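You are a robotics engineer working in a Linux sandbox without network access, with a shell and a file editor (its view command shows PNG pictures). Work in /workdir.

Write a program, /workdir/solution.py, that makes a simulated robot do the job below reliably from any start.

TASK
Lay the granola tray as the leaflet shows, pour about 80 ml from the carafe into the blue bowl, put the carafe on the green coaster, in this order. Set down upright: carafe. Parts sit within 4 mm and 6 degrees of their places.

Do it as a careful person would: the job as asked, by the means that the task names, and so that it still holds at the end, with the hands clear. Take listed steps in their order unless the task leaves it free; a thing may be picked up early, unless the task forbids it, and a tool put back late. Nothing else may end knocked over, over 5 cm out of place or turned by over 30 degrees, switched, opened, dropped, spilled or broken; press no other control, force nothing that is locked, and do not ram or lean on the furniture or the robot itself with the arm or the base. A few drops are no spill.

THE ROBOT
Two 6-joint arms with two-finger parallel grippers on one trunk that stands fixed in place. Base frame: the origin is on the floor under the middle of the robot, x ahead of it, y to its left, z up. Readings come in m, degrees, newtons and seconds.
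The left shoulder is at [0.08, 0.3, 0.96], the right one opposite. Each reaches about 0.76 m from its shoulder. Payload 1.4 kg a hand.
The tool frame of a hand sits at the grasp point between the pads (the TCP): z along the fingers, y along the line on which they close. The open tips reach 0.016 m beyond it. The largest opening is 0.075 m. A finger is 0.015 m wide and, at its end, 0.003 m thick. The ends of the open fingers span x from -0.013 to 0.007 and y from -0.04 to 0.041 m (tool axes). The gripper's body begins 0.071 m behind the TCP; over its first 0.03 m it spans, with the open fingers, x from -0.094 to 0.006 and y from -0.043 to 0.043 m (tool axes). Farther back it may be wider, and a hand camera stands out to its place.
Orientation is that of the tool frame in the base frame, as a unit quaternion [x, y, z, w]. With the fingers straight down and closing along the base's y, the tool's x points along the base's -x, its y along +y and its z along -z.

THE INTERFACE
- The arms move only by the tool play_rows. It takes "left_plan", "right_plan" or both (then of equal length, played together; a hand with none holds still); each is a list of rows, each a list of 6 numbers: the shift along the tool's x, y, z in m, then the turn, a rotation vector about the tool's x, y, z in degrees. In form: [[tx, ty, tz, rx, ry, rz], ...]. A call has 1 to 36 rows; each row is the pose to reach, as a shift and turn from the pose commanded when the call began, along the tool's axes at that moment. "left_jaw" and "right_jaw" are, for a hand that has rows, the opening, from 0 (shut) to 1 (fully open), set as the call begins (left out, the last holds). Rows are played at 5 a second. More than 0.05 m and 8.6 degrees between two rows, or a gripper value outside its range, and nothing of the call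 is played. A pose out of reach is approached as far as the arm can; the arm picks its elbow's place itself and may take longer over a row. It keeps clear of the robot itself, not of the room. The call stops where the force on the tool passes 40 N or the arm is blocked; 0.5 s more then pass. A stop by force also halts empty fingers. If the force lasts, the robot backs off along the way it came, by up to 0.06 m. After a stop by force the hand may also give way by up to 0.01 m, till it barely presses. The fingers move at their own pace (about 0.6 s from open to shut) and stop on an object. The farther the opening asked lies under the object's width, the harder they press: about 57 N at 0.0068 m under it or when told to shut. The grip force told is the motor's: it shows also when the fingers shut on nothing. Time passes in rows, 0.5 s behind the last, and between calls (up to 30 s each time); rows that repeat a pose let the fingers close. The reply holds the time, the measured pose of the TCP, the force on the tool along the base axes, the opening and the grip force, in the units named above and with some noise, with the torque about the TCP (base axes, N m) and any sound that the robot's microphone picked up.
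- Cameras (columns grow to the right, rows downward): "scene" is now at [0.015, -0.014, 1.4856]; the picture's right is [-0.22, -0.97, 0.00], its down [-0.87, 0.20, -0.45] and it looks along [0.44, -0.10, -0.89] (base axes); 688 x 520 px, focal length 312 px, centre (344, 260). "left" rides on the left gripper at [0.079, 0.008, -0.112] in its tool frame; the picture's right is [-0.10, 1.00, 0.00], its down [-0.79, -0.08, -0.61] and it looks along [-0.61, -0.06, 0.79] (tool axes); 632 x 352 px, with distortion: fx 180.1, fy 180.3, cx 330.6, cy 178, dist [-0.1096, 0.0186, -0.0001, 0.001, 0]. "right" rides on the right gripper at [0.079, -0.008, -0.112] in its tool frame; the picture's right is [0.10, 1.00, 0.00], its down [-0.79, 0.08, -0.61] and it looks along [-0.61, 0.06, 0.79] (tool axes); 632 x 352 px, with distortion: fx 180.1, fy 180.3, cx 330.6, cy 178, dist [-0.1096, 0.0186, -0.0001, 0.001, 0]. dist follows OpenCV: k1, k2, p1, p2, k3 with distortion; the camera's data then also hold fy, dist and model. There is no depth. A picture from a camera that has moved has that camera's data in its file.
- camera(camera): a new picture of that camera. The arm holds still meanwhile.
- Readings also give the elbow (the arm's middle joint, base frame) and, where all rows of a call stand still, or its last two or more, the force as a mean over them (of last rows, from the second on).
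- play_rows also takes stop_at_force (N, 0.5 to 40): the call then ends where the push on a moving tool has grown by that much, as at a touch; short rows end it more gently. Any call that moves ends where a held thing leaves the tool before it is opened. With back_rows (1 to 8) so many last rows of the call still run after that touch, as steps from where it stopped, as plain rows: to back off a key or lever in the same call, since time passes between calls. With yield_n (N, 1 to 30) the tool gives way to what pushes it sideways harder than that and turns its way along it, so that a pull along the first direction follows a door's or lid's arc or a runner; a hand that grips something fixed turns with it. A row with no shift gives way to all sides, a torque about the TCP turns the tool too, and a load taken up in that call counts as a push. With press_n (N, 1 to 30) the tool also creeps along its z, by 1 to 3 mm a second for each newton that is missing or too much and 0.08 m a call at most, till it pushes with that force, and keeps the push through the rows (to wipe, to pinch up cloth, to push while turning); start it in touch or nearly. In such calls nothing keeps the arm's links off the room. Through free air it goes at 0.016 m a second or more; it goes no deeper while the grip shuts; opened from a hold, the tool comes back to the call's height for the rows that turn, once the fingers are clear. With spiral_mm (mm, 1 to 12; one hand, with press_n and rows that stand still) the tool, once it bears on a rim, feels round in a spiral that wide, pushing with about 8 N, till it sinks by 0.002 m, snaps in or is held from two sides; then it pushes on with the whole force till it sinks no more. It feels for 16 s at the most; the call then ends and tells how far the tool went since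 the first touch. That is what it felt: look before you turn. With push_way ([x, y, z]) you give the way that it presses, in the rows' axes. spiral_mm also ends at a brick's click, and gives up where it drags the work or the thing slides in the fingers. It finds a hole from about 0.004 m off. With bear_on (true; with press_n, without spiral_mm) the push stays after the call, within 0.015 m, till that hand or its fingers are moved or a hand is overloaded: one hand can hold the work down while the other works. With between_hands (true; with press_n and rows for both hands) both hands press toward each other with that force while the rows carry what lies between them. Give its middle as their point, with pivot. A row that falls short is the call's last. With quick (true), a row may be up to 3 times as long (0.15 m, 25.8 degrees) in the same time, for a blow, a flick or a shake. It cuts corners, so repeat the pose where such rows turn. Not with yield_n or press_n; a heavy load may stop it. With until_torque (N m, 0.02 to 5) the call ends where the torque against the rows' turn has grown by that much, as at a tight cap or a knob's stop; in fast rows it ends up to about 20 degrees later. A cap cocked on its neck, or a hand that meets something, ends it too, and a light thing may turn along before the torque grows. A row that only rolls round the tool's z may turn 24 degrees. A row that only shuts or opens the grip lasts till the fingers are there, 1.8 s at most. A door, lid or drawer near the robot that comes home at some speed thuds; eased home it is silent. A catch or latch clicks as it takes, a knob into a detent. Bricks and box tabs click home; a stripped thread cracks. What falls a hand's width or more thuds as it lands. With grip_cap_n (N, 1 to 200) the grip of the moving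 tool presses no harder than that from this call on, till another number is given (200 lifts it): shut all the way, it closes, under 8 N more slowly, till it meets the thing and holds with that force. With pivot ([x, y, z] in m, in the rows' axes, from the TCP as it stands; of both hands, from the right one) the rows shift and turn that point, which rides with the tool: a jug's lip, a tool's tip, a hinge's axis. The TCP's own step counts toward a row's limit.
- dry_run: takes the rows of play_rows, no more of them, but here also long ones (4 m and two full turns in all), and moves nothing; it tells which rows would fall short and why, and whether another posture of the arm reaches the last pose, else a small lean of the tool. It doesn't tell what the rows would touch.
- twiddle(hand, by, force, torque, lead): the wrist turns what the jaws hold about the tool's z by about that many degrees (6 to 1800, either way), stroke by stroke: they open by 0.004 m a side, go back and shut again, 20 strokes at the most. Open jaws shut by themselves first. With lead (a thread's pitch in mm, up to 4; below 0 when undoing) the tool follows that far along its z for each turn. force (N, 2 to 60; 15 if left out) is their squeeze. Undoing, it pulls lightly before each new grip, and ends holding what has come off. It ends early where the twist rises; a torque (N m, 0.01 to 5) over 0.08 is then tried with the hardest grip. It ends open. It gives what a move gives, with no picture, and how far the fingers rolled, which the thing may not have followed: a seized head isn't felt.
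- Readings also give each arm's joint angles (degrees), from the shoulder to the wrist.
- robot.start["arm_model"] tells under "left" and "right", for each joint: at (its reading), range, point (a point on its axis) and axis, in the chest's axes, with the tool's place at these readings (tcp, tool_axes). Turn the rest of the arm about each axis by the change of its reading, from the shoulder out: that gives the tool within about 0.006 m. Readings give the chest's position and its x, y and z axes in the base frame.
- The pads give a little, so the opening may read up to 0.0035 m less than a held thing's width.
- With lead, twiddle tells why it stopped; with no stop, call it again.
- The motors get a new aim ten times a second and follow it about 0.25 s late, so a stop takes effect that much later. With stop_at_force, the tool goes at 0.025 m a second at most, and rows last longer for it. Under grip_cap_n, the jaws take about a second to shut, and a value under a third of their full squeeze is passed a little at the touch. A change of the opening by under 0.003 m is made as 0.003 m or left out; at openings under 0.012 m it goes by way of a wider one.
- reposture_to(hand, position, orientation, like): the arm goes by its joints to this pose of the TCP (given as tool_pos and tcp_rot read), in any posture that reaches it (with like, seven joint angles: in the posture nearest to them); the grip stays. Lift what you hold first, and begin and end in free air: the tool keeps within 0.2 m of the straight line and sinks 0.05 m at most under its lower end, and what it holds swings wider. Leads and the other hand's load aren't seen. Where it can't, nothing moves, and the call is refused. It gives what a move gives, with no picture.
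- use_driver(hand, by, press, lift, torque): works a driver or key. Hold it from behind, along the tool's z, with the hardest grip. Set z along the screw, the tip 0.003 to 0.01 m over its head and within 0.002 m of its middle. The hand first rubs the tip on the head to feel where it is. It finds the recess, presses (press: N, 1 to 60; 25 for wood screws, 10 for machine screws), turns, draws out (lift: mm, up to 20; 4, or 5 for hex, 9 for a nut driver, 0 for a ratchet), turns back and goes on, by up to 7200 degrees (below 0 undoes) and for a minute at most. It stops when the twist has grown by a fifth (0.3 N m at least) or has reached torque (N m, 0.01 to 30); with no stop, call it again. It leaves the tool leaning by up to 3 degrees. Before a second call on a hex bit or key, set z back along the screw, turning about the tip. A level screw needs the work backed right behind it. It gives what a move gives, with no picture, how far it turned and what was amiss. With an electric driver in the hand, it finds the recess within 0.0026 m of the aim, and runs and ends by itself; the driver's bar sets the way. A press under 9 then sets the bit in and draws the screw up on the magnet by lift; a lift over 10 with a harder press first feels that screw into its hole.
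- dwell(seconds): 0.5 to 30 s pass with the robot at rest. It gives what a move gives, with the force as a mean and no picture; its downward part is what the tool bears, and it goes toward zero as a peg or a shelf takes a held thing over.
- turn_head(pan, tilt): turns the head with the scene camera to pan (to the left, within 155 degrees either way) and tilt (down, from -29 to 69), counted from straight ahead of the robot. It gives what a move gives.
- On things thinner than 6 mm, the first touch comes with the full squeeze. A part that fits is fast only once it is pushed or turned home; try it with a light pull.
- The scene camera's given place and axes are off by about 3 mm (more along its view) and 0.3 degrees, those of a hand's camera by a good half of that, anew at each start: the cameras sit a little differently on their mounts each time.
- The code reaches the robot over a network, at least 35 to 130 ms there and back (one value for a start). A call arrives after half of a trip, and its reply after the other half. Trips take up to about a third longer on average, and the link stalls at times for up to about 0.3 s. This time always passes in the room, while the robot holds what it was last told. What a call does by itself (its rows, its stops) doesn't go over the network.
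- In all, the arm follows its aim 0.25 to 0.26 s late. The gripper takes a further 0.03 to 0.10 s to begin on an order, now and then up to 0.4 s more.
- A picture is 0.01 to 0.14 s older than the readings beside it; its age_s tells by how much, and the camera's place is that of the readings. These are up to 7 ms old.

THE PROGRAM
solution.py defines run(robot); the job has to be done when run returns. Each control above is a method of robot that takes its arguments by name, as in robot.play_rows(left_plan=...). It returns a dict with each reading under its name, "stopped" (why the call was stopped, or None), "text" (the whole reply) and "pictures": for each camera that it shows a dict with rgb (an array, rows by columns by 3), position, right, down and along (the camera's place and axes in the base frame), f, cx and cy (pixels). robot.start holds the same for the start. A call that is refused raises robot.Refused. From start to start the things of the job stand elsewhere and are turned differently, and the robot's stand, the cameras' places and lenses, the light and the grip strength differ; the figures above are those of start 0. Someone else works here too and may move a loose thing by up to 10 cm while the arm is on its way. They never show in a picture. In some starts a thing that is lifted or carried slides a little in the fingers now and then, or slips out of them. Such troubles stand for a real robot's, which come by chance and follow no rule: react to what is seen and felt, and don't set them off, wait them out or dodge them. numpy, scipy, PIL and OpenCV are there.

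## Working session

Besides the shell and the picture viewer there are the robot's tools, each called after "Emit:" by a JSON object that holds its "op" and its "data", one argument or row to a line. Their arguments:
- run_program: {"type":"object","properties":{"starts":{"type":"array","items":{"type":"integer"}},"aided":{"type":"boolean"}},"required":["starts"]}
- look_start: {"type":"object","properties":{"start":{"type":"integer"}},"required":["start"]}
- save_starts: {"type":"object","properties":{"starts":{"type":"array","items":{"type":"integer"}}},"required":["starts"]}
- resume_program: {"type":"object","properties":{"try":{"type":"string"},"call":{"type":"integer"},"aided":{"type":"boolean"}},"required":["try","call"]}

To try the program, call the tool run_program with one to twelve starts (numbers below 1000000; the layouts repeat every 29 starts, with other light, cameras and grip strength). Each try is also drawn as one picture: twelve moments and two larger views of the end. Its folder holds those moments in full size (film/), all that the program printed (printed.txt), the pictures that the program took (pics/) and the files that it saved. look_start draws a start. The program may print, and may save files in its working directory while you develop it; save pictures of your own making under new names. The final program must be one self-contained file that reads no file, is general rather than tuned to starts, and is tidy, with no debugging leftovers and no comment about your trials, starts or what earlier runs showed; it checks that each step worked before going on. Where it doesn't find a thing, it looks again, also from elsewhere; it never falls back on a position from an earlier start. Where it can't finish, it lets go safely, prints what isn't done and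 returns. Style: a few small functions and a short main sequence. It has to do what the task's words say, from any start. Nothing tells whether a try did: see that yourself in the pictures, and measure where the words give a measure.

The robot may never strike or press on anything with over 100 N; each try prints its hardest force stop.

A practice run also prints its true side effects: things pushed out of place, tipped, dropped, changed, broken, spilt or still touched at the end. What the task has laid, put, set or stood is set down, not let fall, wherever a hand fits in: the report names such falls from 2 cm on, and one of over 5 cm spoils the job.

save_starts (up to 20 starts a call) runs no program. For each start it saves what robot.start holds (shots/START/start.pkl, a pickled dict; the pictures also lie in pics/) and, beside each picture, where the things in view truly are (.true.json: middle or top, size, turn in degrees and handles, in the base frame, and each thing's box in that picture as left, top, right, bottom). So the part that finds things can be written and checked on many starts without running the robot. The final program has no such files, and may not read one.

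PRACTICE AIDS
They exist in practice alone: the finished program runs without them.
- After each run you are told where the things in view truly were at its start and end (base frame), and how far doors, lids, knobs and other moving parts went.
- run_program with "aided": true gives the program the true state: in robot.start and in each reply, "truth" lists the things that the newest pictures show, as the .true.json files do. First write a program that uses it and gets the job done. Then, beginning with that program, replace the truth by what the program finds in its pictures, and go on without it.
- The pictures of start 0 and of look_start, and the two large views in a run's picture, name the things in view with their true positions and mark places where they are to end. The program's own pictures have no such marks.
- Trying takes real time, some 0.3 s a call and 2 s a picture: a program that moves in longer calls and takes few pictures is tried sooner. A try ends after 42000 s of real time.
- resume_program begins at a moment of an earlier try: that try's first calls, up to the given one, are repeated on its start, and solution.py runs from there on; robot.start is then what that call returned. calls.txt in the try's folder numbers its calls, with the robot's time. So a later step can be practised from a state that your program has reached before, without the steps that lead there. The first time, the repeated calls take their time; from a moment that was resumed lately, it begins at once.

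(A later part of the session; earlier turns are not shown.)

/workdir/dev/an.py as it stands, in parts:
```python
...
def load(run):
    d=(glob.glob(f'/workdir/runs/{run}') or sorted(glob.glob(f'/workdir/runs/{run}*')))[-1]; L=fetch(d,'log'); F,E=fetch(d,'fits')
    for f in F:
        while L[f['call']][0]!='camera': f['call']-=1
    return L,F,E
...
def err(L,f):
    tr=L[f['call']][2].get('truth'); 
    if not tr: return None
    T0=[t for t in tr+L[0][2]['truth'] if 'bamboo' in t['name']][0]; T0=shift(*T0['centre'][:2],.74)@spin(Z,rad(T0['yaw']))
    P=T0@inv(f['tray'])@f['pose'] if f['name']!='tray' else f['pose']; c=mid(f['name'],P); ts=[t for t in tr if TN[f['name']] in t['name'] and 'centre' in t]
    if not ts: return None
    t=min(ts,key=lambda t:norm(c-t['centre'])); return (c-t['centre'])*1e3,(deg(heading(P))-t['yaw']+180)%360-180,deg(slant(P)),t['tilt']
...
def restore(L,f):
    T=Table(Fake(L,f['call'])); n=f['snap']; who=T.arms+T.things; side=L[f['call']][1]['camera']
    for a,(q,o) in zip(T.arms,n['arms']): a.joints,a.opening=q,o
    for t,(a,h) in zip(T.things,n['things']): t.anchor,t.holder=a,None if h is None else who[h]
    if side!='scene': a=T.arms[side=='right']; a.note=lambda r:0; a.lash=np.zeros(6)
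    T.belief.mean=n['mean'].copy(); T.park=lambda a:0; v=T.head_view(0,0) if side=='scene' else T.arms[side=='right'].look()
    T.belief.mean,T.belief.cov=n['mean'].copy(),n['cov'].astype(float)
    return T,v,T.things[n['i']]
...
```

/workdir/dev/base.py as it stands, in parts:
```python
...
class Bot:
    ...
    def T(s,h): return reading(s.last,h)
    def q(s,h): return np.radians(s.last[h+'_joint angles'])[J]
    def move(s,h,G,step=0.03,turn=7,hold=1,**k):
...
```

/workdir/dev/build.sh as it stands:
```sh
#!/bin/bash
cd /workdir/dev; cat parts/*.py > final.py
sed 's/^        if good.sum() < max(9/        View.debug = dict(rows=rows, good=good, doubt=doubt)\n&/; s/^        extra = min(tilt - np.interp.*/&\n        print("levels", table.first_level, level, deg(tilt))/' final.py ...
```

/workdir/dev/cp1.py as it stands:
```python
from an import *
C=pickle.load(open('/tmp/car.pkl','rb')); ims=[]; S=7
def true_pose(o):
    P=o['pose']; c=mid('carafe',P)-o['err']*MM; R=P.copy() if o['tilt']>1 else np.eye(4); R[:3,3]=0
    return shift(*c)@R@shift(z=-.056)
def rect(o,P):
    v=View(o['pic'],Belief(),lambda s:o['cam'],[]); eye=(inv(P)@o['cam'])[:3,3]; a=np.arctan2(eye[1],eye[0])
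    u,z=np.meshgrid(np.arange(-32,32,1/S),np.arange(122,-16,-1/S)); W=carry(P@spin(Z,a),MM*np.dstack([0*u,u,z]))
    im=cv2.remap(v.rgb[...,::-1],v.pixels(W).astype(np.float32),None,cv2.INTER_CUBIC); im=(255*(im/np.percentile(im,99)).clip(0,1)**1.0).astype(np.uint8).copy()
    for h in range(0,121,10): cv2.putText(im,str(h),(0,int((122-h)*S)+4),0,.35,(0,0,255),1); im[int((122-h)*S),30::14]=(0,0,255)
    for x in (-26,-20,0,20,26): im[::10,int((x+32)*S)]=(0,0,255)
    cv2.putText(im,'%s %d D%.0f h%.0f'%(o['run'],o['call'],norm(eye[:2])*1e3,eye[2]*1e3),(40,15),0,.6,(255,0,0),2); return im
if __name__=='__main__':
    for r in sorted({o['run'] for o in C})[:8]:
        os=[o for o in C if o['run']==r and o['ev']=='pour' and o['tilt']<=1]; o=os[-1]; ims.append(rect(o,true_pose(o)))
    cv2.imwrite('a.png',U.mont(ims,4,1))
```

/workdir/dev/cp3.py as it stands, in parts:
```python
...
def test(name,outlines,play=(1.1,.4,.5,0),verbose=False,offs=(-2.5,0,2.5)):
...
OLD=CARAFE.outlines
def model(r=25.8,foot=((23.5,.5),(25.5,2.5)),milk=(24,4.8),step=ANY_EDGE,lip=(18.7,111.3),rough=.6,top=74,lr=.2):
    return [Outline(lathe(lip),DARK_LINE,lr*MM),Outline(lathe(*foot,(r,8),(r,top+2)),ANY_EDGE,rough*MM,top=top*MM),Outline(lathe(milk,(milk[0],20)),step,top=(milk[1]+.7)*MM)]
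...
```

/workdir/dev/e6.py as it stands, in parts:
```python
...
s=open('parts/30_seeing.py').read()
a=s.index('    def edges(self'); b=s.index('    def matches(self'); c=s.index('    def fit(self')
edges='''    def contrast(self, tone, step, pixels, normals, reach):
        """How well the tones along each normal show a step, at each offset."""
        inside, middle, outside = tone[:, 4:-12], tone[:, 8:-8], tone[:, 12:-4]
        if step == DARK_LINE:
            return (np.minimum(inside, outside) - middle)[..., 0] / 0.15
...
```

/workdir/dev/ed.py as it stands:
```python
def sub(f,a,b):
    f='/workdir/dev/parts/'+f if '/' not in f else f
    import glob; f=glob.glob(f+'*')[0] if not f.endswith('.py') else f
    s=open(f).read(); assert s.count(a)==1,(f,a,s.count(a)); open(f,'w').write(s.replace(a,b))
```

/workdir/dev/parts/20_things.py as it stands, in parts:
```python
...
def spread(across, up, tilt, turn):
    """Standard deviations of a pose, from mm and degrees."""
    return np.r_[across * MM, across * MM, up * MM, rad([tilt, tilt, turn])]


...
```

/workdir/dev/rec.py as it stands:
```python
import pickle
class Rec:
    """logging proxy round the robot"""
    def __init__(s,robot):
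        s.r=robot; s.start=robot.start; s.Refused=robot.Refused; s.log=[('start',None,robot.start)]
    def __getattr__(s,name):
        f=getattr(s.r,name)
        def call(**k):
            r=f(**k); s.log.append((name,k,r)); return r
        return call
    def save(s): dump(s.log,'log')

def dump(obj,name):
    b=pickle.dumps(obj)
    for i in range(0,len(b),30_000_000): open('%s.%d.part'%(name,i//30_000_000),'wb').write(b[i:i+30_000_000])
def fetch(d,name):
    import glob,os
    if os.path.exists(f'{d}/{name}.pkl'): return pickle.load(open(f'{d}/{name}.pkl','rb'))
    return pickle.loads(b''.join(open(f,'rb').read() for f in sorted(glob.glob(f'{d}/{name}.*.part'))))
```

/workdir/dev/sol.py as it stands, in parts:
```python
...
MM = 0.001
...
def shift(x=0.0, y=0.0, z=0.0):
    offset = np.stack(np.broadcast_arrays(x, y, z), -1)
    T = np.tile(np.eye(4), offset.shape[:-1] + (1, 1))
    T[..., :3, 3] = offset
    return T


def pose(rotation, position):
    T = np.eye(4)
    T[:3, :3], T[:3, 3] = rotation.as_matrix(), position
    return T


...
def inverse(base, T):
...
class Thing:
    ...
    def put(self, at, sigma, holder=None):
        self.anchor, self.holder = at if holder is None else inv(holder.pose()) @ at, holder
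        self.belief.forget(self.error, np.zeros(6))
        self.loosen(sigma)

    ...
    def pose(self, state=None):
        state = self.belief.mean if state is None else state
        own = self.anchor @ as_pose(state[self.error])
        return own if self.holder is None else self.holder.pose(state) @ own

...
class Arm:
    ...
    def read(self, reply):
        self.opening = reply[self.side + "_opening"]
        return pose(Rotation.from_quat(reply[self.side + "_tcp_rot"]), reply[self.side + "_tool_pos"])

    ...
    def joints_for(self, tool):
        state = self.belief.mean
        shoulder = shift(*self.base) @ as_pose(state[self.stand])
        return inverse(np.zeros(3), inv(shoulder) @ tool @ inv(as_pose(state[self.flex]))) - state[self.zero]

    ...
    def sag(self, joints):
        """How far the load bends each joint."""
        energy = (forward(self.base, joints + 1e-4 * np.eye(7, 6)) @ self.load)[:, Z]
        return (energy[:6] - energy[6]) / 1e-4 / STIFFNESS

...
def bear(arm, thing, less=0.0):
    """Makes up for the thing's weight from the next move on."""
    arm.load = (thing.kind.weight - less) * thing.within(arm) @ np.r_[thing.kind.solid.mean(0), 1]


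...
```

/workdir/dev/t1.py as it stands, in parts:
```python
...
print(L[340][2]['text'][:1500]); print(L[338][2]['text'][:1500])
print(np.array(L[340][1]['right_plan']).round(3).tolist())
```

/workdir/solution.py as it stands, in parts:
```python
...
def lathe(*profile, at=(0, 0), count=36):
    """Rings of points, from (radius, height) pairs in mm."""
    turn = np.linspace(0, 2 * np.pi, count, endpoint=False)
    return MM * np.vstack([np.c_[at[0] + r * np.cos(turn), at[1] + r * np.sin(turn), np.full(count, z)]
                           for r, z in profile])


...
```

```bash
cd /workdir/dev; cat > d39.py <<'E'
from an import *
L,F,E=load('039_start22/')
for i in (54,55,58,59,61,62,64):
    n,k,r=L[i]; side='right' if 'right_plan' in k else 'left'
    print(i,n,side,np.array(r[side+'_joint angles']),r[side+'_opening'],r['stopped'],np.array(k[side+'_plan'])[[0,-1]]*[1e3,1e3,1e3,1,1,1])
    print('   ',r['text'][:200])
print(len(L),[ (l[0]) for l in L[64:]])
f=[f for f in F if f['name']=='carafe'][-1]; T,v,th=restore(L,f); a=T.arms[side=='right']; print(deg(a.joints),deg(T.belief.mean[a.zero]))
th.put(th.pose(),spread(1,1,1,0),a); bear(a,th); print(deg(a.sag(a.joints)),a.load, deg(a.joints_for(shift(z=25*MM)@a.pose())))
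E
python d39.py; cat spy.py | head -60
```

```text
54 play_rows left [-70.2   0.7   0.   95.   70.4  90.2   0.4] 0.0748 None [[ 0.  0.  0. -0. -0. -0.]
 [ 0.  0.  0. -0. -0. -0.]]
    time_s: 102.3
left_tool_pos: [0.1573, 0.5712, 1.0154]
left_tcp_rot: [-0.574, 0.81, 0.071, 0.098]
left_ft_force: [-0.5, -1.8, -1.3]
left_mean force: [-0.64, -2.3, -1.86]
left_torque: [0.02, -0.03, -0.0
55 play_rows left [52.1 50.   0.  77.  -7.5 81.7 -6.3] 0.0748 None [[   3.8   -8.7   -3.4    1.    -2.1    1.9]
 [ 682.6 -518.7  -12.8   81.9  -24.4  111.1]]
    time_s: 110.1
left_tool_pos: [0.4389, -0.2171, 0.874]
left_tcp_rot: [0.452, 0.734, -0.253, 0.439]
left_ft_force: [-3.1, 4.8, 0.3]
left_torque: [-0.05, -0.02, 0.05]
left_opening: 0.0748
left_grip_force
58 play_rows left [52.1 50.1  0.  76.9 -7.5 81.7 -6.3] 0.0748 None [[ 0.  0. -0. -0. -0.  0.]
 [ 0.  0. -0. -0. -0.  0.]]
    time_s: 112.2
left_tool_pos: [0.4388, -0.2174, 0.8741]
left_tcp_rot: [0.452, 0.734, -0.253, 0.439]
left_ft_force: [-3.1, 4.2, 1.2]
left_mean force: [-3.37, 4.5, 0.39]
left_torque: [-0.05, 0.0, 0.04]
l
59 play_rows left [52.6 55.7  0.  72.8 -9.5 82.  -6.3] 0.0748 None [[-2.4  8.7  3.3 -1.8 -1.7 -1.1]
 [ 9.7  1.5 26.3 -1.9 -1.9 -0.5]]
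    time_s: 114.0
left_tool_pos: [0.4432, -0.2318, 0.8488]
left_tcp_rot: [0.453, 0.731, -0.254, 0.442]
left_ft_force: [-3.6, 4.3, 0.7]
left_mean force: [-3.01, 4.45, 0.73]
left_torque: [0.03, 0.04, 0.01]

61 play_rows left [52.6 55.7  0.  72.8 -9.5 82.  -6.3] 0.0748 None [[ 0.  0. -0. -0. -0. -0.]
 [ 0.  0. -0. -0. -0. -0.]]
    time_s: 115.3
left_tool_pos: [0.4432, -0.232, 0.8486]
left_tcp_rot: [0.453, 0.731, -0.254, 0.442]
left_ft_force: [-2.9, 4.7, 1.4]
left_mean force: [-3.19, 4.56, 1.02]
left_torque: [0.04, 0.06, -0.02]

62 play_rows left [ 52.9  63.    0.   66.4 -10.1  82.4  -6.2] 0.0748 None [[ 4.1  3.2  3.2  0.5 -0.1 -0.3]
 [23.4 -1.9 28.7  0.  -0.1  0.1]]
    time_s: 117.2
left_tool_pos: [0.4502, -0.2451, 0.8152]
left_tcp_rot: [0.454, 0.733, -0.252, 0.44]
left_ft_force: [-3.8, 5.3, 0.5]
left_mean force: [-3.6, 5.07, 1.37]
left_torque: [0.06, 0.04, -0.01]
l
64 play_rows left [ 52.9  63.    0.   66.4 -10.4  82.4  -6.3] 0.0507 None [[-0.  0. -0. -0.  0.  0.]
 [-0.  0. -0. -0.  0.  0.]]
    time_s: 119.2
left_tool_pos: [0.4509, -0.2456, 0.8161]
left_tcp_rot: [0.454, 0.731, -0.253, 0.442]
left_ft_force: [-2.3, 4.2, 1.9]
left_mean force: [-2.85, 4.49, 1.6]
left_torque: [0.03, 0.09, -0.05]

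66 ['play_rows', 'camera']
[-52.8  63.   66.4 -10.4   7.7   6.2] [ 0.1  0.5 -0.4  1.5 -1.4 -2.4]
[ 0.  -1.2 -0.8 -2.8  0.1  0. ] [ 0.  -0.   0.   2.6] [-52.7  60.2  65.8  -7.    7.7   6.2]
"""logging round the program: every call, every fit with the truth beside it"""
import sys,pickle,traceback; sys.path.insert(0,'/workdir/dev')
import numpy as np, sol
from rec import Rec,dump
def snapshot(T,v,th):
    who=T.arms+T.things
    return dict(mean=T.belief.mean.copy(),cov=T.belief.cov.astype(np.float32),arms=[(a.joints.copy(),a.opening) for a in T.arms],
        things=[(t.anchor,None if t.holder is None else who.index(t.holder)) for t in T.things],i=T.things.index(th))
def freeze(T):
    who=T.arms+T.things
    return dict(mean=T.belief.mean.copy(),cov=T.belief.cov.copy(),arms=[{k:v for k,v in a.__dict__.items() if k not in('robot','belief','pair')} for a in T.arms],
        things=[(t.anchor,None if t.holder is None else who.index(t.holder)) for t in T.things],extra={k:v for k,v in T.__dict__.items() if isinstance(v,(float,int,np.ndarray))})
def thaw(R,run,call):
    """the table as it was at a checkpoint of an earlier run"""
    import glob; d=sorted(glob.glob(f'/workdir/runs/{run}*'))[-1]; start,marks=pickle.load(open(d+'/marks.pkl','rb')); n=marks[call]
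    now=R.start; R.start=start; R.log[0]=('start',None,start); T=sol.Table(R); who=T.arms+T.things; T.belief.mean,T.belief.cov=n['mean'],n['cov']
    for a,s in zip(T.arms,n['arms']): a.__dict__.update(s)
    for t,(a,h) in zip(T.things,n['things']): t.anchor,t.holder=a,None if h is None else who[h]
    T.__dict__.update(n.get('extra',{})); R.offset=call; return T
def wrap(robot):
    R=Rec(robot); R.fits=[]; R.events=[]; R.marks={}; R.offset=0
    fit=sol.View.fit
    def spy(v,th,*a,**k):
        sol.View.debug=None; before=th.pose(); T=R.table; snap=snapshot(T,v,th); ok=fit(v,th,*a,**k)
        R.fits.append(dict(snap=snap,call=max(i for i,x in enumerate(R.log) if x[0]=='camera'),name=th.kind.name,ok=ok,before=before,pose=th.pose(),cam=v.pose(),debug=sol.View.debug,
            held=isinstance(th.holder,sol.Arm),tray=T.tray.pose() if T else None,sd=np.sqrt(np.diag(th.belief.cov)[th.error]),tools=[a.pose() for a in T.arms] if T else None))
        return ok
    sol.View.fit=spy
    init=sol.Table.__init__
    def made(s,*a,**k): init(s,*a,**k); R.table=s
    sol.Table.__init__=made
    def log(name):
        f=getattr(sol,name)
        def g(*a,**k):
            import copy; R.marks[R.offset+len(R.log)-1]=copy.deepcopy(freeze(R.table))
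            R.events.append((len(R.log)-1,name,[x.kind.name if isinstance(x,sol.Thing) else x.side if isinstance(x,sol.Arm) else x for x in a if not isinstance(x,sol.Table)]))
            try: return f(*a,**k)
            except sol.Trouble as e: R.events.append((len(R.log)-1,'TROUBLE '+name,str(e))); raise
        setattr(sol,name,g)
    settle=sol.Arm.settle
    def settled(a,target,tol,point=np.eye(4)):
        n=len(R.log); g0=sol.gap(a.pose()@point,target); settle(a,target,tol,point)
        R.events.append((len(R.log)-1,'settle',dict(n=len(R.log)-n,g0=g0,g1=sol.gap(a.pose()@point,target),tol=tol,side=a.side)))
    sol.Arm.settle=settled
    sol.mark=lambda:print('mark',R.offset+len(R.log)-1)
    for n in ('mark','survey','pick','set_down','release','lay','pour','serve','look_over','let_go'): log(n)
    return R
def go(robot,main):
    R=wrap(robot)
    try: main(R)
    except Exception: e=sys.exc_info(); print('EXC',repr(e[1]),[(f.name,f.lineno) for f in traceback.extract_tb(e[2]) if 'sol' in f.filename][-3:])
    finally:
        for n,k,r in R.log:
            if n not in ('camera','start'): r.pop('pictures',None)
        R.save(); pickle.dump((R.start,R.marks),open('marks.pkl','wb')); dump((R.fits,R.events),'fits')
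```

```bash
cd /workdir/dev; python - <<'E'
from ed import sub
sub('40','''        steps = [self.aim]
''','''        steps = [inverse(self.base, self.command) - self.sag(self.aim)]     # the load may have changed
''')
E
./build.sh; cat > t4.py <<'E'
from an import *
for run in sys.argv[1:]:
  for d in sorted(glob.glob(f'/workdir/runs/{run}*')):
    L,F,E=load(d.split('/')[-1]+'/')
    rel=[c for c,n,r in E if n=='release' and 'carafe' in r]
    if not rel: continue
    c=rel[-1]; f=[f for f in F if f['name']=='carafe' and f['held'] and f['call']<=c][-1]
    tr=lambda i,n:[t for t in L[i][2].get('truth',[]) if n in t['name']]
    T0=tr(0,'bamboo')[0]; co=tr(0,'coaster')[0]; co=np.array(co.get('top',co.get('centre')))
    dd=(f['pose']-f['cam'])[:2,3]; dd/=norm(dd); B=np.array([dd,[-dd[1],dd[0]]])
    seq=[(i,tr(i,'carafe')[0]) for i in range(f['call'],len(L)) if tr(i,'carafe')]
    tru=' '.join('%d:%s'%(i-c,B@(np.array(t['centre'])-co)[:2]*1e3) for i,t in (seq[:1]+[s for s in seq if s[0]==c][:1]+seq[-1:]))
    sd=[r for cc,n,r in E if n=='settle' and cc<=c][-1]
    later=[B@err(L,g)[0][:2] for g in F if g['name']=='carafe' and g['call']>c and err(L,g)]
    print(d.split('start')[-1],'dir %.0f'%deg(np.arctan2(dd[1],dd[0])),'belief err',B@err(L,f)[0][:2],'tilt %.1f/%d'%err(L,f)[2:],'settle left',-B@sd['g1'][:2]*1e3,'| true off',tru,'| later err',*later)
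E
python t4.py 038 039
```

```text
105 dir 73 belief err [ 2.9 -0.4] tilt 0.2/1 settle left [-0.6  0.1] | true off -3:[-3.2  0.1] 0:[-2.5  1.3] 7:[-1.2  0.7] | later err [1.6 0.1] [1.2 0.3]
111 dir -77 belief err [4.9 0.5] tilt 0.9/3 settle left [ 0.6 -0.6] | true off -3:[-5.8 -2.8] 0:[-5.1  0.1] 7:[-2.2 -0.5] | later err [-0.6 -0.2] [-0.7 -0.1]
112 dir 68 belief err [ 1.9 -0.1] tilt 0.5/1 settle left [ 0.1 -0.1] | true off -1:[-3.5  0.7] 0:[-2.8 -1.1] 7:[-0.9 -0.4] | later err [-0.4  0.7] [-0.2  0.4]
113 dir -98 belief err [ 3.  -1.1] tilt 0.9/1 settle left [0.6 0.3] | true off -1:[-2.6 -3.4] 0:[-2.  -0.3] 7:[-2.3  1.7] | later err [ 1.1 -0.1] [ 1.2 -0.3]
114 dir -88 belief err [1.6 0.2] tilt 0.4/1 settle left [0.2 0.8] | true off 0:[-1.  0.] 0:[-1.  0.] 7:[0. 0.] | later err [0.4 0.3] [0.4 0.2]
116 dir 69 belief err [ 0.2 -0.3] tilt 0.4/1 settle left [ 0.  -0.8] | true off -2:[-1.3  0.6] 0:[0. 0.] 7:[0.9 0.4] | later err [-0.9 -0.4] [-0.6 -0.4]
118 dir 81 belief err [ 0.7 -0.5] tilt 0.8/1 settle left [-0.3 -0.3] | true off -3:[ 1.1 -0.8] 0:[-1.1  0.8] 7:[-2.1  0.7] | later err [0.5 0.3] [0.4 0.3]
34 dir 51 belief err [3.2 1.3] tilt 0.5/1 settle left [ 0.2 -0.1] | true off -1:[-4.2  0.4] 0:[-3.  -1.1] 7:[-1.5 -1.3] | later err [-0.2  0.1] [-0.2  0.2]
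37 dir 80 belief err [ 0.1 -0.1] tilt 0.2/0 settle left [-0.7 -0.3] | true off -2:[-0.2  1. ] 0:[-1.2  0.8] 7:[-2.1  0.6] | later err [-1.4  0.4] [-1.2  0.5]
39 dir 88 belief err [2.6 0. ] tilt 0.1/1 settle left [ 0.4 -0.5] | true off -1:[-2.  -1.1] 0:[-2.  -1.1] 7:[-1. -1.] | later err [-0.9  0.6] [-0.4  0.6]
40 dir -80 belief err [0.  1.5] tilt 0.8/1 settle left [ 0.2 -0.7] | true off -3:[2.1 0.6] 0:[-1.   0.2] 7:[-1.8  1.3] | later err [-0.2 -0.5] [-0.  0.]
41 dir -12 belief err [-0.3  0.6] tilt 0.2/0 settle left [-0.4  0.6] | true off -3:[-0.2  1. ] 0:[-1.4  1.7] 7:[-2.4  1.5] | later err [-0.9 -0.3] [-1.  0.]
105 dir 83 belief err [-1.3 -0.3] tilt 1.1/2 settle left [-0.2 -0.6] | true off -3:[ 2.6 -4.7] 0:[ 2.1 -0.7] 7:[ 3.1 -0.6] | later err [ 0.1 -0.1] [0.3 0.1]
111 dir 90 belief err [ 0.1 -0.2] tilt 0.3/1 settle left [1.7 2.2] | true off -3:[1. 2.] 0:[1. 2.] 7:[3. 1.] | later err [-0.2  0.5] [-0.3  0.5]
112 dir 69 belief err [-2.5  0.1] tilt 0.3/0 settle left [ 0.2 -0.2] | true off -5:[-0.4  0.9] 0:[ 2.2 -0.2] 7:[3.2 0.2] | later err [-1.1  1. ] [-0.8  1. ]
113 dir -97 belief err [-0.6 -0.6] tilt 0.6/1 settle left [ 0.7 -0.2] | true off -2:[ 1.2 -1.9] 0:[2.  0.2] 7:[3.  0.4] | later err [ 0.1 -0.7] [ 0.1 -0.7]
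114 dir -89 belief err [-0.5 -0.9] tilt 1.1/2 settle left [-0.5  0.2] | true off -2:[-1. -2.] 0:[-0. -1.] 7:[ 3. -0.] | later err [-0.5 -1.2] [-0.6 -1.2]
116 dir -77 belief err [-1.5  0.5] tilt 0.9/2 settle left [-0.4  0.4] | true off -3:[3.6 2.2] 0:[ 1.9 -0.5] 7:[ 2.9 -0.7] | later err [-0.2 -1.2] [-0.2 -0.6]
17 dir 59 belief err [ 1.  -0.1] tilt 0.4/2 settle left [-0.3  0.6] | true off -1:[-2.7  0.7] 0:[-1.4  0.3] 7:[1.7 1. ] | later err [-0.9 -1.5] [-0.6 -1.3]
20 dir 91 belief err [-1.5  0.9] tilt 0.3/0 settle left [0.5 0.1] | true off -2:[1. 2.] 0:[2. 1.] 7:[ 3. -0.] | later err [-1.2  1.1] [-1.3  1.4]
34 dir 51 belief err [1.4 1.9] tilt 0.4/1 settle left [1.5 0.5] | true off -3:[-2.2 -0.5] 0:[-0.3 -2.8] 7:[ 0.4 -3.6] | later err [0.6 0.3] [0.6 0.2]
39 dir 87 belief err [-2.8  1. ] tilt 0.2/1 settle left [-0.5 -0.6] | true off -1:[ 2.1 -1.9] 0:[ 2.1 -0.9] 7:[ 3.1 -0.8] | later err [-1.7  0. ] [-1.2 -0. ]
40 dir 75 belief err [-2.7 -0. ] tilt 0.2/0 settle left [-0.4  0.3] | true off 0:[2.9 0.8] 0:[2.9 0.8] 7:[2.9 0.8] | later err [-0.9  0.1] [-0.6  0.2]
```

```bash
cd /workdir/dev; cp /tmp/car.pkl /tmp/car39.pkl; python - <<'E'
import pickle
a=pickle.load(open('/tmp/car38.pkl','rb')); b=pickle.load(open('/tmp/car39.pkl','rb'))
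for o in b: o['run']+='b'
pickle.dump(a+b,open('/tmp/car.pkl','wb'))
E
cat > t5.py <<'E'
from cp3 import *
o=(0.6,)
for r in (25.9,26.2,26.5):
  for f in (0,.5):
    for lip in (18.7,):
        test('r%.1f f%.1f lip%.1f'%(r,f,lip),model(r=r,foot=((23.5+f,.5),(25.5+f,2.5)),milk=(24+f,4.8),lip=(lip,111.3)),offs=o)
test('lip18.5',model(r=26.2,lip=(18.5,111.3)),offs=o)
test('lip19',model(r=26.2,lip=(19,111.3)),offs=o)
test('lipz112',model(r=26.2,lip=(18.7,112)),offs=o)
test('lipz110.5',model(r=26.2,lip=(18.7,110.5)),offs=o)
E
time python t5.py
```

```text
r25.9 f0.0 lip18.7 rad -0.9+-1.8 ax -0.3+-1.9 lat 0.7+-1.8 tilt 0.7+-1.0 set-down rad -0.6+-1.6 fails 1 axial change between gauges -0.19+-0.48 max 2.0
r25.9 f0.5 lip18.7 rad -0.6+-1.8 ax -0.2+-1.9 lat 0.6+-1.6 tilt 0.3+-0.8 set-down rad -0.3+-1.5 fails 2 axial change between gauges -0.21+-0.45 max 1.9
r26.2 f0.0 lip18.7 rad 0.1+-1.9 ax -0.7+-2.0 lat 0.8+-2.0 tilt 0.7+-1.1 set-down rad 0.4+-1.7 fails 5 axial change between gauges -0.40+-0.55 max 2.5
r26.2 f0.5 lip18.7 rad 0.1+-1.9 ax -0.5+-2.0 lat 0.8+-2.0 tilt 0.5+-0.9 set-down rad 0.4+-1.8 fails 4 axial change between gauges -0.36+-0.51 max 2.4
r26.5 f0.0 lip18.7 rad 1.3+-1.8 ax -1.2+-1.9 lat 0.8+-2.1 tilt 1.0+-1.1 set-down rad 1.8+-1.8 fails 5 axial change between gauges -0.58+-0.56 max 2.8
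r26.5 f0.5 lip18.7 rad 1.1+-1.9 ax -0.9+-2.0 lat 0.7+-2.0 tilt 0.7+-0.9 set-down rad 1.6+-1.8 fails 3 axial change between gauges -0.54+-0.56 max 2.8
lip18.5 rad 0.0+-1.8 ax -0.7+-2.0 lat 0.8+-2.0 tilt 0.7+-1.0 set-down rad 0.5+-1.7 fails 4 axial change between gauges -0.37+-0.52 max 2.5
lip19 rad 0.2+-1.8 ax -0.7+-2.0 lat 0.8+-2.1 tilt 0.8+-1.0 set-down rad 0.5+-1.7 fails 5 axial change between gauges -0.38+-0.53 max 2.5
lipz112 rad 0.0+-1.8 ax -0.7+-1.9 lat 0.7+-2.0 tilt 0.7+-1.0 set-down rad 0.5+-1.7 fails 4 axial change between gauges -0.39+-0.52 max 2.5
lipz110.5 rad 0.3+-1.7 ax -0.8+-1.9 lat 0.8+-2.1 tilt 0.9+-1.1 set-down rad 0.7+-1.5 fails 5 axial change between gauges -0.40+-0.54 max 2.6
real	1m2.438s
user	0m59.884s
sys	0m1.999s
```

```bash
cd /workdir/dev; cat > t5.py <<'E'
from cp3 import *
o=(0.6,)
for foot in (((24,.5),(26,2.5)),((25,.3),(26.1,2)),((26,0.2),),((24.5,0),(26,2))):
    for milk in ((24.5,4.8),(24.5,4.2),(25,4.8)):
        test('%s %s'%(foot,milk),model(r=26.15,foot=foot,milk=milk),offs=o)
E
time python t5.py
```

```text
((24, 0.5), (26, 2.5)) (24.5, 4.8) rad -0.1+-1.9 ax -0.4+-1.9 lat 0.8+-1.9 tilt 0.5+-0.9 set-down rad 0.3+-1.8 fails 4 axial change between gauges -0.33+-0.49 max 2.2
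((24, 0.5), (26, 2.5)) (24.5, 4.2) rad 0.4+-1.9 ax -0.2+-1.8 lat 0.7+-2.0 tilt 0.7+-1.0 set-down rad 0.7+-1.9 fails 4 axial change between gauges -0.35+-0.40 max 1.7
((24, 0.5), (26, 2.5)) (25, 4.8) rad 0.0+-1.9 ax -0.3+-1.8 lat 0.7+-1.9 tilt 0.5+-0.9 set-down rad 0.4+-1.8 fails 3 axial change between gauges -0.33+-0.46 max 1.9
((25, 0.3), (26.1, 2)) (24.5, 4.8) rad -0.6+-1.9 ax -0.0+-2.1 lat 0.7+-1.8 tilt 0.2+-0.7 set-down rad -0.4+-1.6 fails 4 axial change between gauges -0.19+-0.52 max 2.4
((25, 0.3), (26.1, 2)) (24.5, 4.2) rad -0.1+-1.8 ax -0.3+-2.1 lat 0.7+-1.8 tilt 0.4+-0.7 set-down rad 0.2+-1.6 fails 3 axial change between gauges -0.27+-0.46 max 2.0
((25, 0.3), (26.1, 2)) (25, 4.8) rad -0.5+-1.8 ax 0.1+-2.0 lat 0.7+-1.8 tilt 0.2+-0.7 set-down rad -0.3+-1.5 fails 3 axial change between gauges -0.20+-0.51 max 2.3
((26, 0.2),) (24.5, 4.8) rad -0.5+-1.7 ax -0.0+-2.4 lat 0.8+-2.0 tilt 0.1+-0.9 set-down rad -0.7+-1.6 fails 6 axial change between gauges -0.02+-0.35 max 0.8
((26, 0.2),) (24.5, 4.2) rad -0.2+-1.7 ax 0.0+-2.3 lat 0.7+-1.9 tilt 0.3+-0.8 set-down rad -0.2+-1.5 fails 5 axial change between gauges -0.06+-0.36 max 1.0
((26, 0.2),) (25, 4.8) rad -0.5+-1.6 ax 0.1+-2.3 lat 0.8+-1.9 tilt 0.1+-0.8 set-down rad -0.6+-1.6 fails 4 axial change between gauges 0.02+-0.34 max 0.8
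((24.5, 0), (26, 2)) (24.5, 4.8) rad -0.6+-1.9 ax -0.0+-2.1 lat 0.8+-1.9 tilt 0.2+-0.7 set-down rad -0.5+-1.6 fails 3 axial change between gauges -0.16+-0.52 max 2.4
((24.5, 0), (26, 2)) (24.5, 4.2) rad -0.1+-1.8 ax -0.3+-2.1 lat 0.7+-1.8 tilt 0.5+-0.7 set-down rad 0.1+-1.6 fails 3 axial change between gauges -0.25+-0.48 max 2.0
((24.5, 0), (26, 2)) (25, 4.8) rad -0.5+-1.8 ax 0.1+-2.0 lat 0.8+-1.9 tilt 0.2+-0.7 set-down rad -0.3+-1.5 fails 3 axial change between gauges -0.18+-0.50 max 2.2
real	1m9.235s
user	1m7.110s
sys	0m1.925s
```

```bash
cd /workdir/dev; cat > t5.py <<'E'
from cp3 import *
o=(-1,0.6,2)
for r,foot in ((26.3,((25.6,.2),(26.3,1.5))),(26.3,((26.3,.2),)),(26.4,((26.4,.2),))):
    for milk in ((25,4.3),(25,3.8)):
        test('%s %s %s'%(r,foot,milk),model(r=r,foot=foot,milk=milk),offs=o)
E
time python t5.py
```

```text
26.3 ((25.6, 0.2), (26.3, 1.5)) (25, 4.3) rad 0.1+-1.9 ax -0.4+-2.2 lat 0.8+-1.9 tilt 0.2+-0.7 set-down rad 0.3+-1.7 fails 11 axial change between gauges -0.26+-0.61 max 2.5
26.3 ((25.6, 0.2), (26.3, 1.5)) (25, 3.8) rad 0.5+-1.9 ax -0.2+-2.1 lat 0.8+-2.0 tilt 0.3+-0.8 set-down rad 0.8+-1.8 fails 11 axial change between gauges -0.28+-0.52 max 2.1
26.3 ((26.3, 0.2),) (25, 4.3) rad 0.2+-1.8 ax -0.3+-2.3 lat 0.9+-2.2 tilt 0.2+-0.9 set-down rad 0.3+-1.6 fails 19 axial change between gauges -0.13+-0.52 max 2.4
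26.3 ((26.3, 0.2),) (25, 3.8) rad 0.4+-1.9 ax -0.1+-2.1 lat 0.8+-2.1 tilt 0.2+-0.8 set-down rad 0.6+-1.7 fails 13 axial change between gauges -0.25+-0.58 max 2.5
26.4 ((26.4, 0.2),) (25, 4.3) rad 0.5+-1.8 ax -0.4+-2.4 lat 0.8+-2.1 tilt 0.1+-0.8 set-down rad 0.6+-1.6 fails 19 axial change between gauges -0.18+-0.48 max 1.9
26.4 ((26.4, 0.2),) (25, 3.8) rad 0.7+-1.9 ax -0.3+-2.2 lat 0.8+-2.1 tilt 0.2+-0.8 set-down rad 0.9+-1.7 fails 14 axial change between gauges -0.31+-0.59 max 2.5
real	1m36.476s
user	1m34.735s
sys	0m1.820s
```

```bash
cd /workdir/dev; python - <<'E'
from ed import sub
sub('20','''lathe((24, 4.8), (24, 20))
    glass = lathe((23.5, 0.5), (25.5, 2.5), (25.9, 8), (25.9, 76))''','''lathe((25, 4), (25, 20))
    glass = lathe((25.6, 0.2), (26.3, 1.5), (26.3, 8), (26.3, 76))''')
sub('20','top=5.5 * MM','top=4.7 * MM')
E
./build.sh; cat > t5.py <<'E'
from cp3 import *
test('cur',OLD,offs=(0.6,),verbose=True)
E
python t5.py; cp short.txt ../solution.py
```

```text
105 -0/1.5 2/1.4 1/-0.4 2/-1.1 2/0.3 3/2.5 3/-1.6 2/0.4 2/0.4 2/-0.2 2/0.1 1/0.2
111 0/0.8 3/1.6 0/0.3 0/0.1 0/-0.1
111 1/1.3 2/4.7 1/3.7 2/4.2 2/3.3 3/5.3 1/3.7 2/3.3 1/1.6 -1/1.9 -2/0.5 -1/0.5
112 -1/-0.7 0/-2.5 1/-1.5 0/-3.4 -1/-3.1 1/-1.0 1/-3.5 -0/-2.6 1/-1.5 -1/-3.1 -1/-2.9 -1/-2.7
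113 1/0.3 0/-2.4 1/-1.8 -1/-2.2 1/-3.2 2/-2.1 0/-2.8 1/-2.7 1/-3.6 1/-3.0 1/-3.3 2/-3.5
114 2/0.5 4/-3.6 -0/-3.2 0/-2.8 1/-3.5 -0/-2.2 2/-2.9 1/-2.6 1/-3.0 1/-4.0 0/-3.7 0/-3.8
116 1/1.9 -2/2.6 3/0.3 -1/1.5 0/1.1 4/2.5 -1/1.2 0/0.3 2/1.8 1/0.5 1/0.6 -0/0.7
118 1/2.0 3/1.3 0/2.1 1/1.5 0/1.8 0/3.0 2/1.2 1/0.7 4/2.0 2/0.2 1/0.7 1/0.0
118 0/1.0 1/1.7 -0/0.9 -0/1.6 -1/1.3
34 0/0.6! 1/4.3 3/0.9 -2/0.7 1/0.7 4/1.5 1/1.0 1/-0.1 3/-1.0 1/-0.4 2/-0.6 1/-0.1
37 1/1.9 1/2.7 -0/2.0 -3/0.8 0/1.6 3/3.2 0/1.0 -1/0.5 -0/0.5 0/0.7 1/0.5 0/0.7
39 0/0.6! 1/3.2 2/-1.8 2/-0.3 1/-0.9 1/-0.1 1/0.5 1/1.7 3/-0.8 2/-0.7 2/0.1 1/0.6
40 0/0.6! 1/3.4 -2/1.3 -2/1.7 -2/1.4 -2/0.8 -2/0.9 -3/0.8 -1/2.0 -3/1.4 -3/1.0 -1/0.6
40 -0/0.4 0/1.0 2/0.0 1/1.1 1/0.3
41 0/0.7 -0/2.1 -1/1.6 -1/1.1 -0/1.3 2/3.4 -0/1.1 -0/-0.1 -1/3.3 1/0.2 -0/1.0 0/0.8
105b -0/-0.6 -0/-0.5 -2/-3.9 1/-2.9 0/-2.8 -0/-2.6 -1/-3.1 1/-2.6 1/-2.1 1/-2.0 -1/-2.7 0/-3.1
105b 1/0.2 0/-0.7 1/-2.8 -0/-2.2 -0/-2.5
111b -1/0.9 2/2.7 -2/1.3 2/1.4 -0/1.6 -0/0.9 2/1.1 1/1.5 5/3.4 2/3.2 3/3.5 3/3.2
112b -1/2.2 1/0.2 -1/1.4 0/0.9 -1/1.0 -0/2.0 0/1.0 -0/0.8 2/2.3 -1/0.6 0/1.0 -1/1.4
113b 1/0.8 -0/-2.3 -1/-2.8 -1/-3.2 1/-2.2 -1/-3.1 0/-3.6 1/-3.6 1/-3.7 1/-3.3 1/-3.0 1/-3.9
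114b 2/0.7 0/-3.6 -2/-1.5 1/-1.7 1/-2.6 2/-0.6 0/-2.9 1/-3.0 1/-3.9 1/-3.1 -1/-3.5 1/-3.8
116b -0/0.7 -2/1.4 -0/0.4 -7/2.4 -6/0.7 -3/1.7 -6/0.1 -6/-0.6 -2/1.1 -5/-0.2 -3/0.0 -2/-1.5 -3/-1.6 -3/-1.5 -3/-1.7
116b -1/0.4 1/0.9 -1/0.9 -1/0.5 0/0.4
17b 0/0.5 -2/3.3 -1/0.4 0/1.7 -0/1.3 2/2.5 1/0.3 1/0.8 1/-0.7 2/0.2 2/0.2 5/0.8 2/-1.0 2/-0.4 2/-0.4
20b 1/-0.0 2/0.6 -1/-3.3 -3/-3.4 -2/-1.9 1/-2.8 -1/-3.3 -1/-2.5 1/-3.0 -2/-2.9 -1/-3.3 0/-3.2
34b 0/0.6! 3/2.2 3/1.0 3/0.7 3/-0.2 3/0.2 3/-0.2 3/-0.0 4/0.3 4/-1.2 4/-0.9 4/-0.8
39b 1/2.0 -2/5.3 -2/-0.8 -3/1.1 -1/0.6 -1/1.0 -2/0.8 -2/0.6 1/-0.8 -0/1.0 -1/1.5 -1/1.0
40b 0/0.6! 2/3.5! -1/-0.3 0/3.4! 0/1.1! -1/0.1 1/2.2 -1/0.7 3/0.2 0/0.6 0/0.7 -1/1.3
cur rad 0.4+-1.8 ax -0.1+-2.1 lat 0.7+-1.8 tilt 0.3+-0.7 set-down rad 0.7+-1.6 fails 3 axial change between gauges -0.31+-0.46 max 2.0
```

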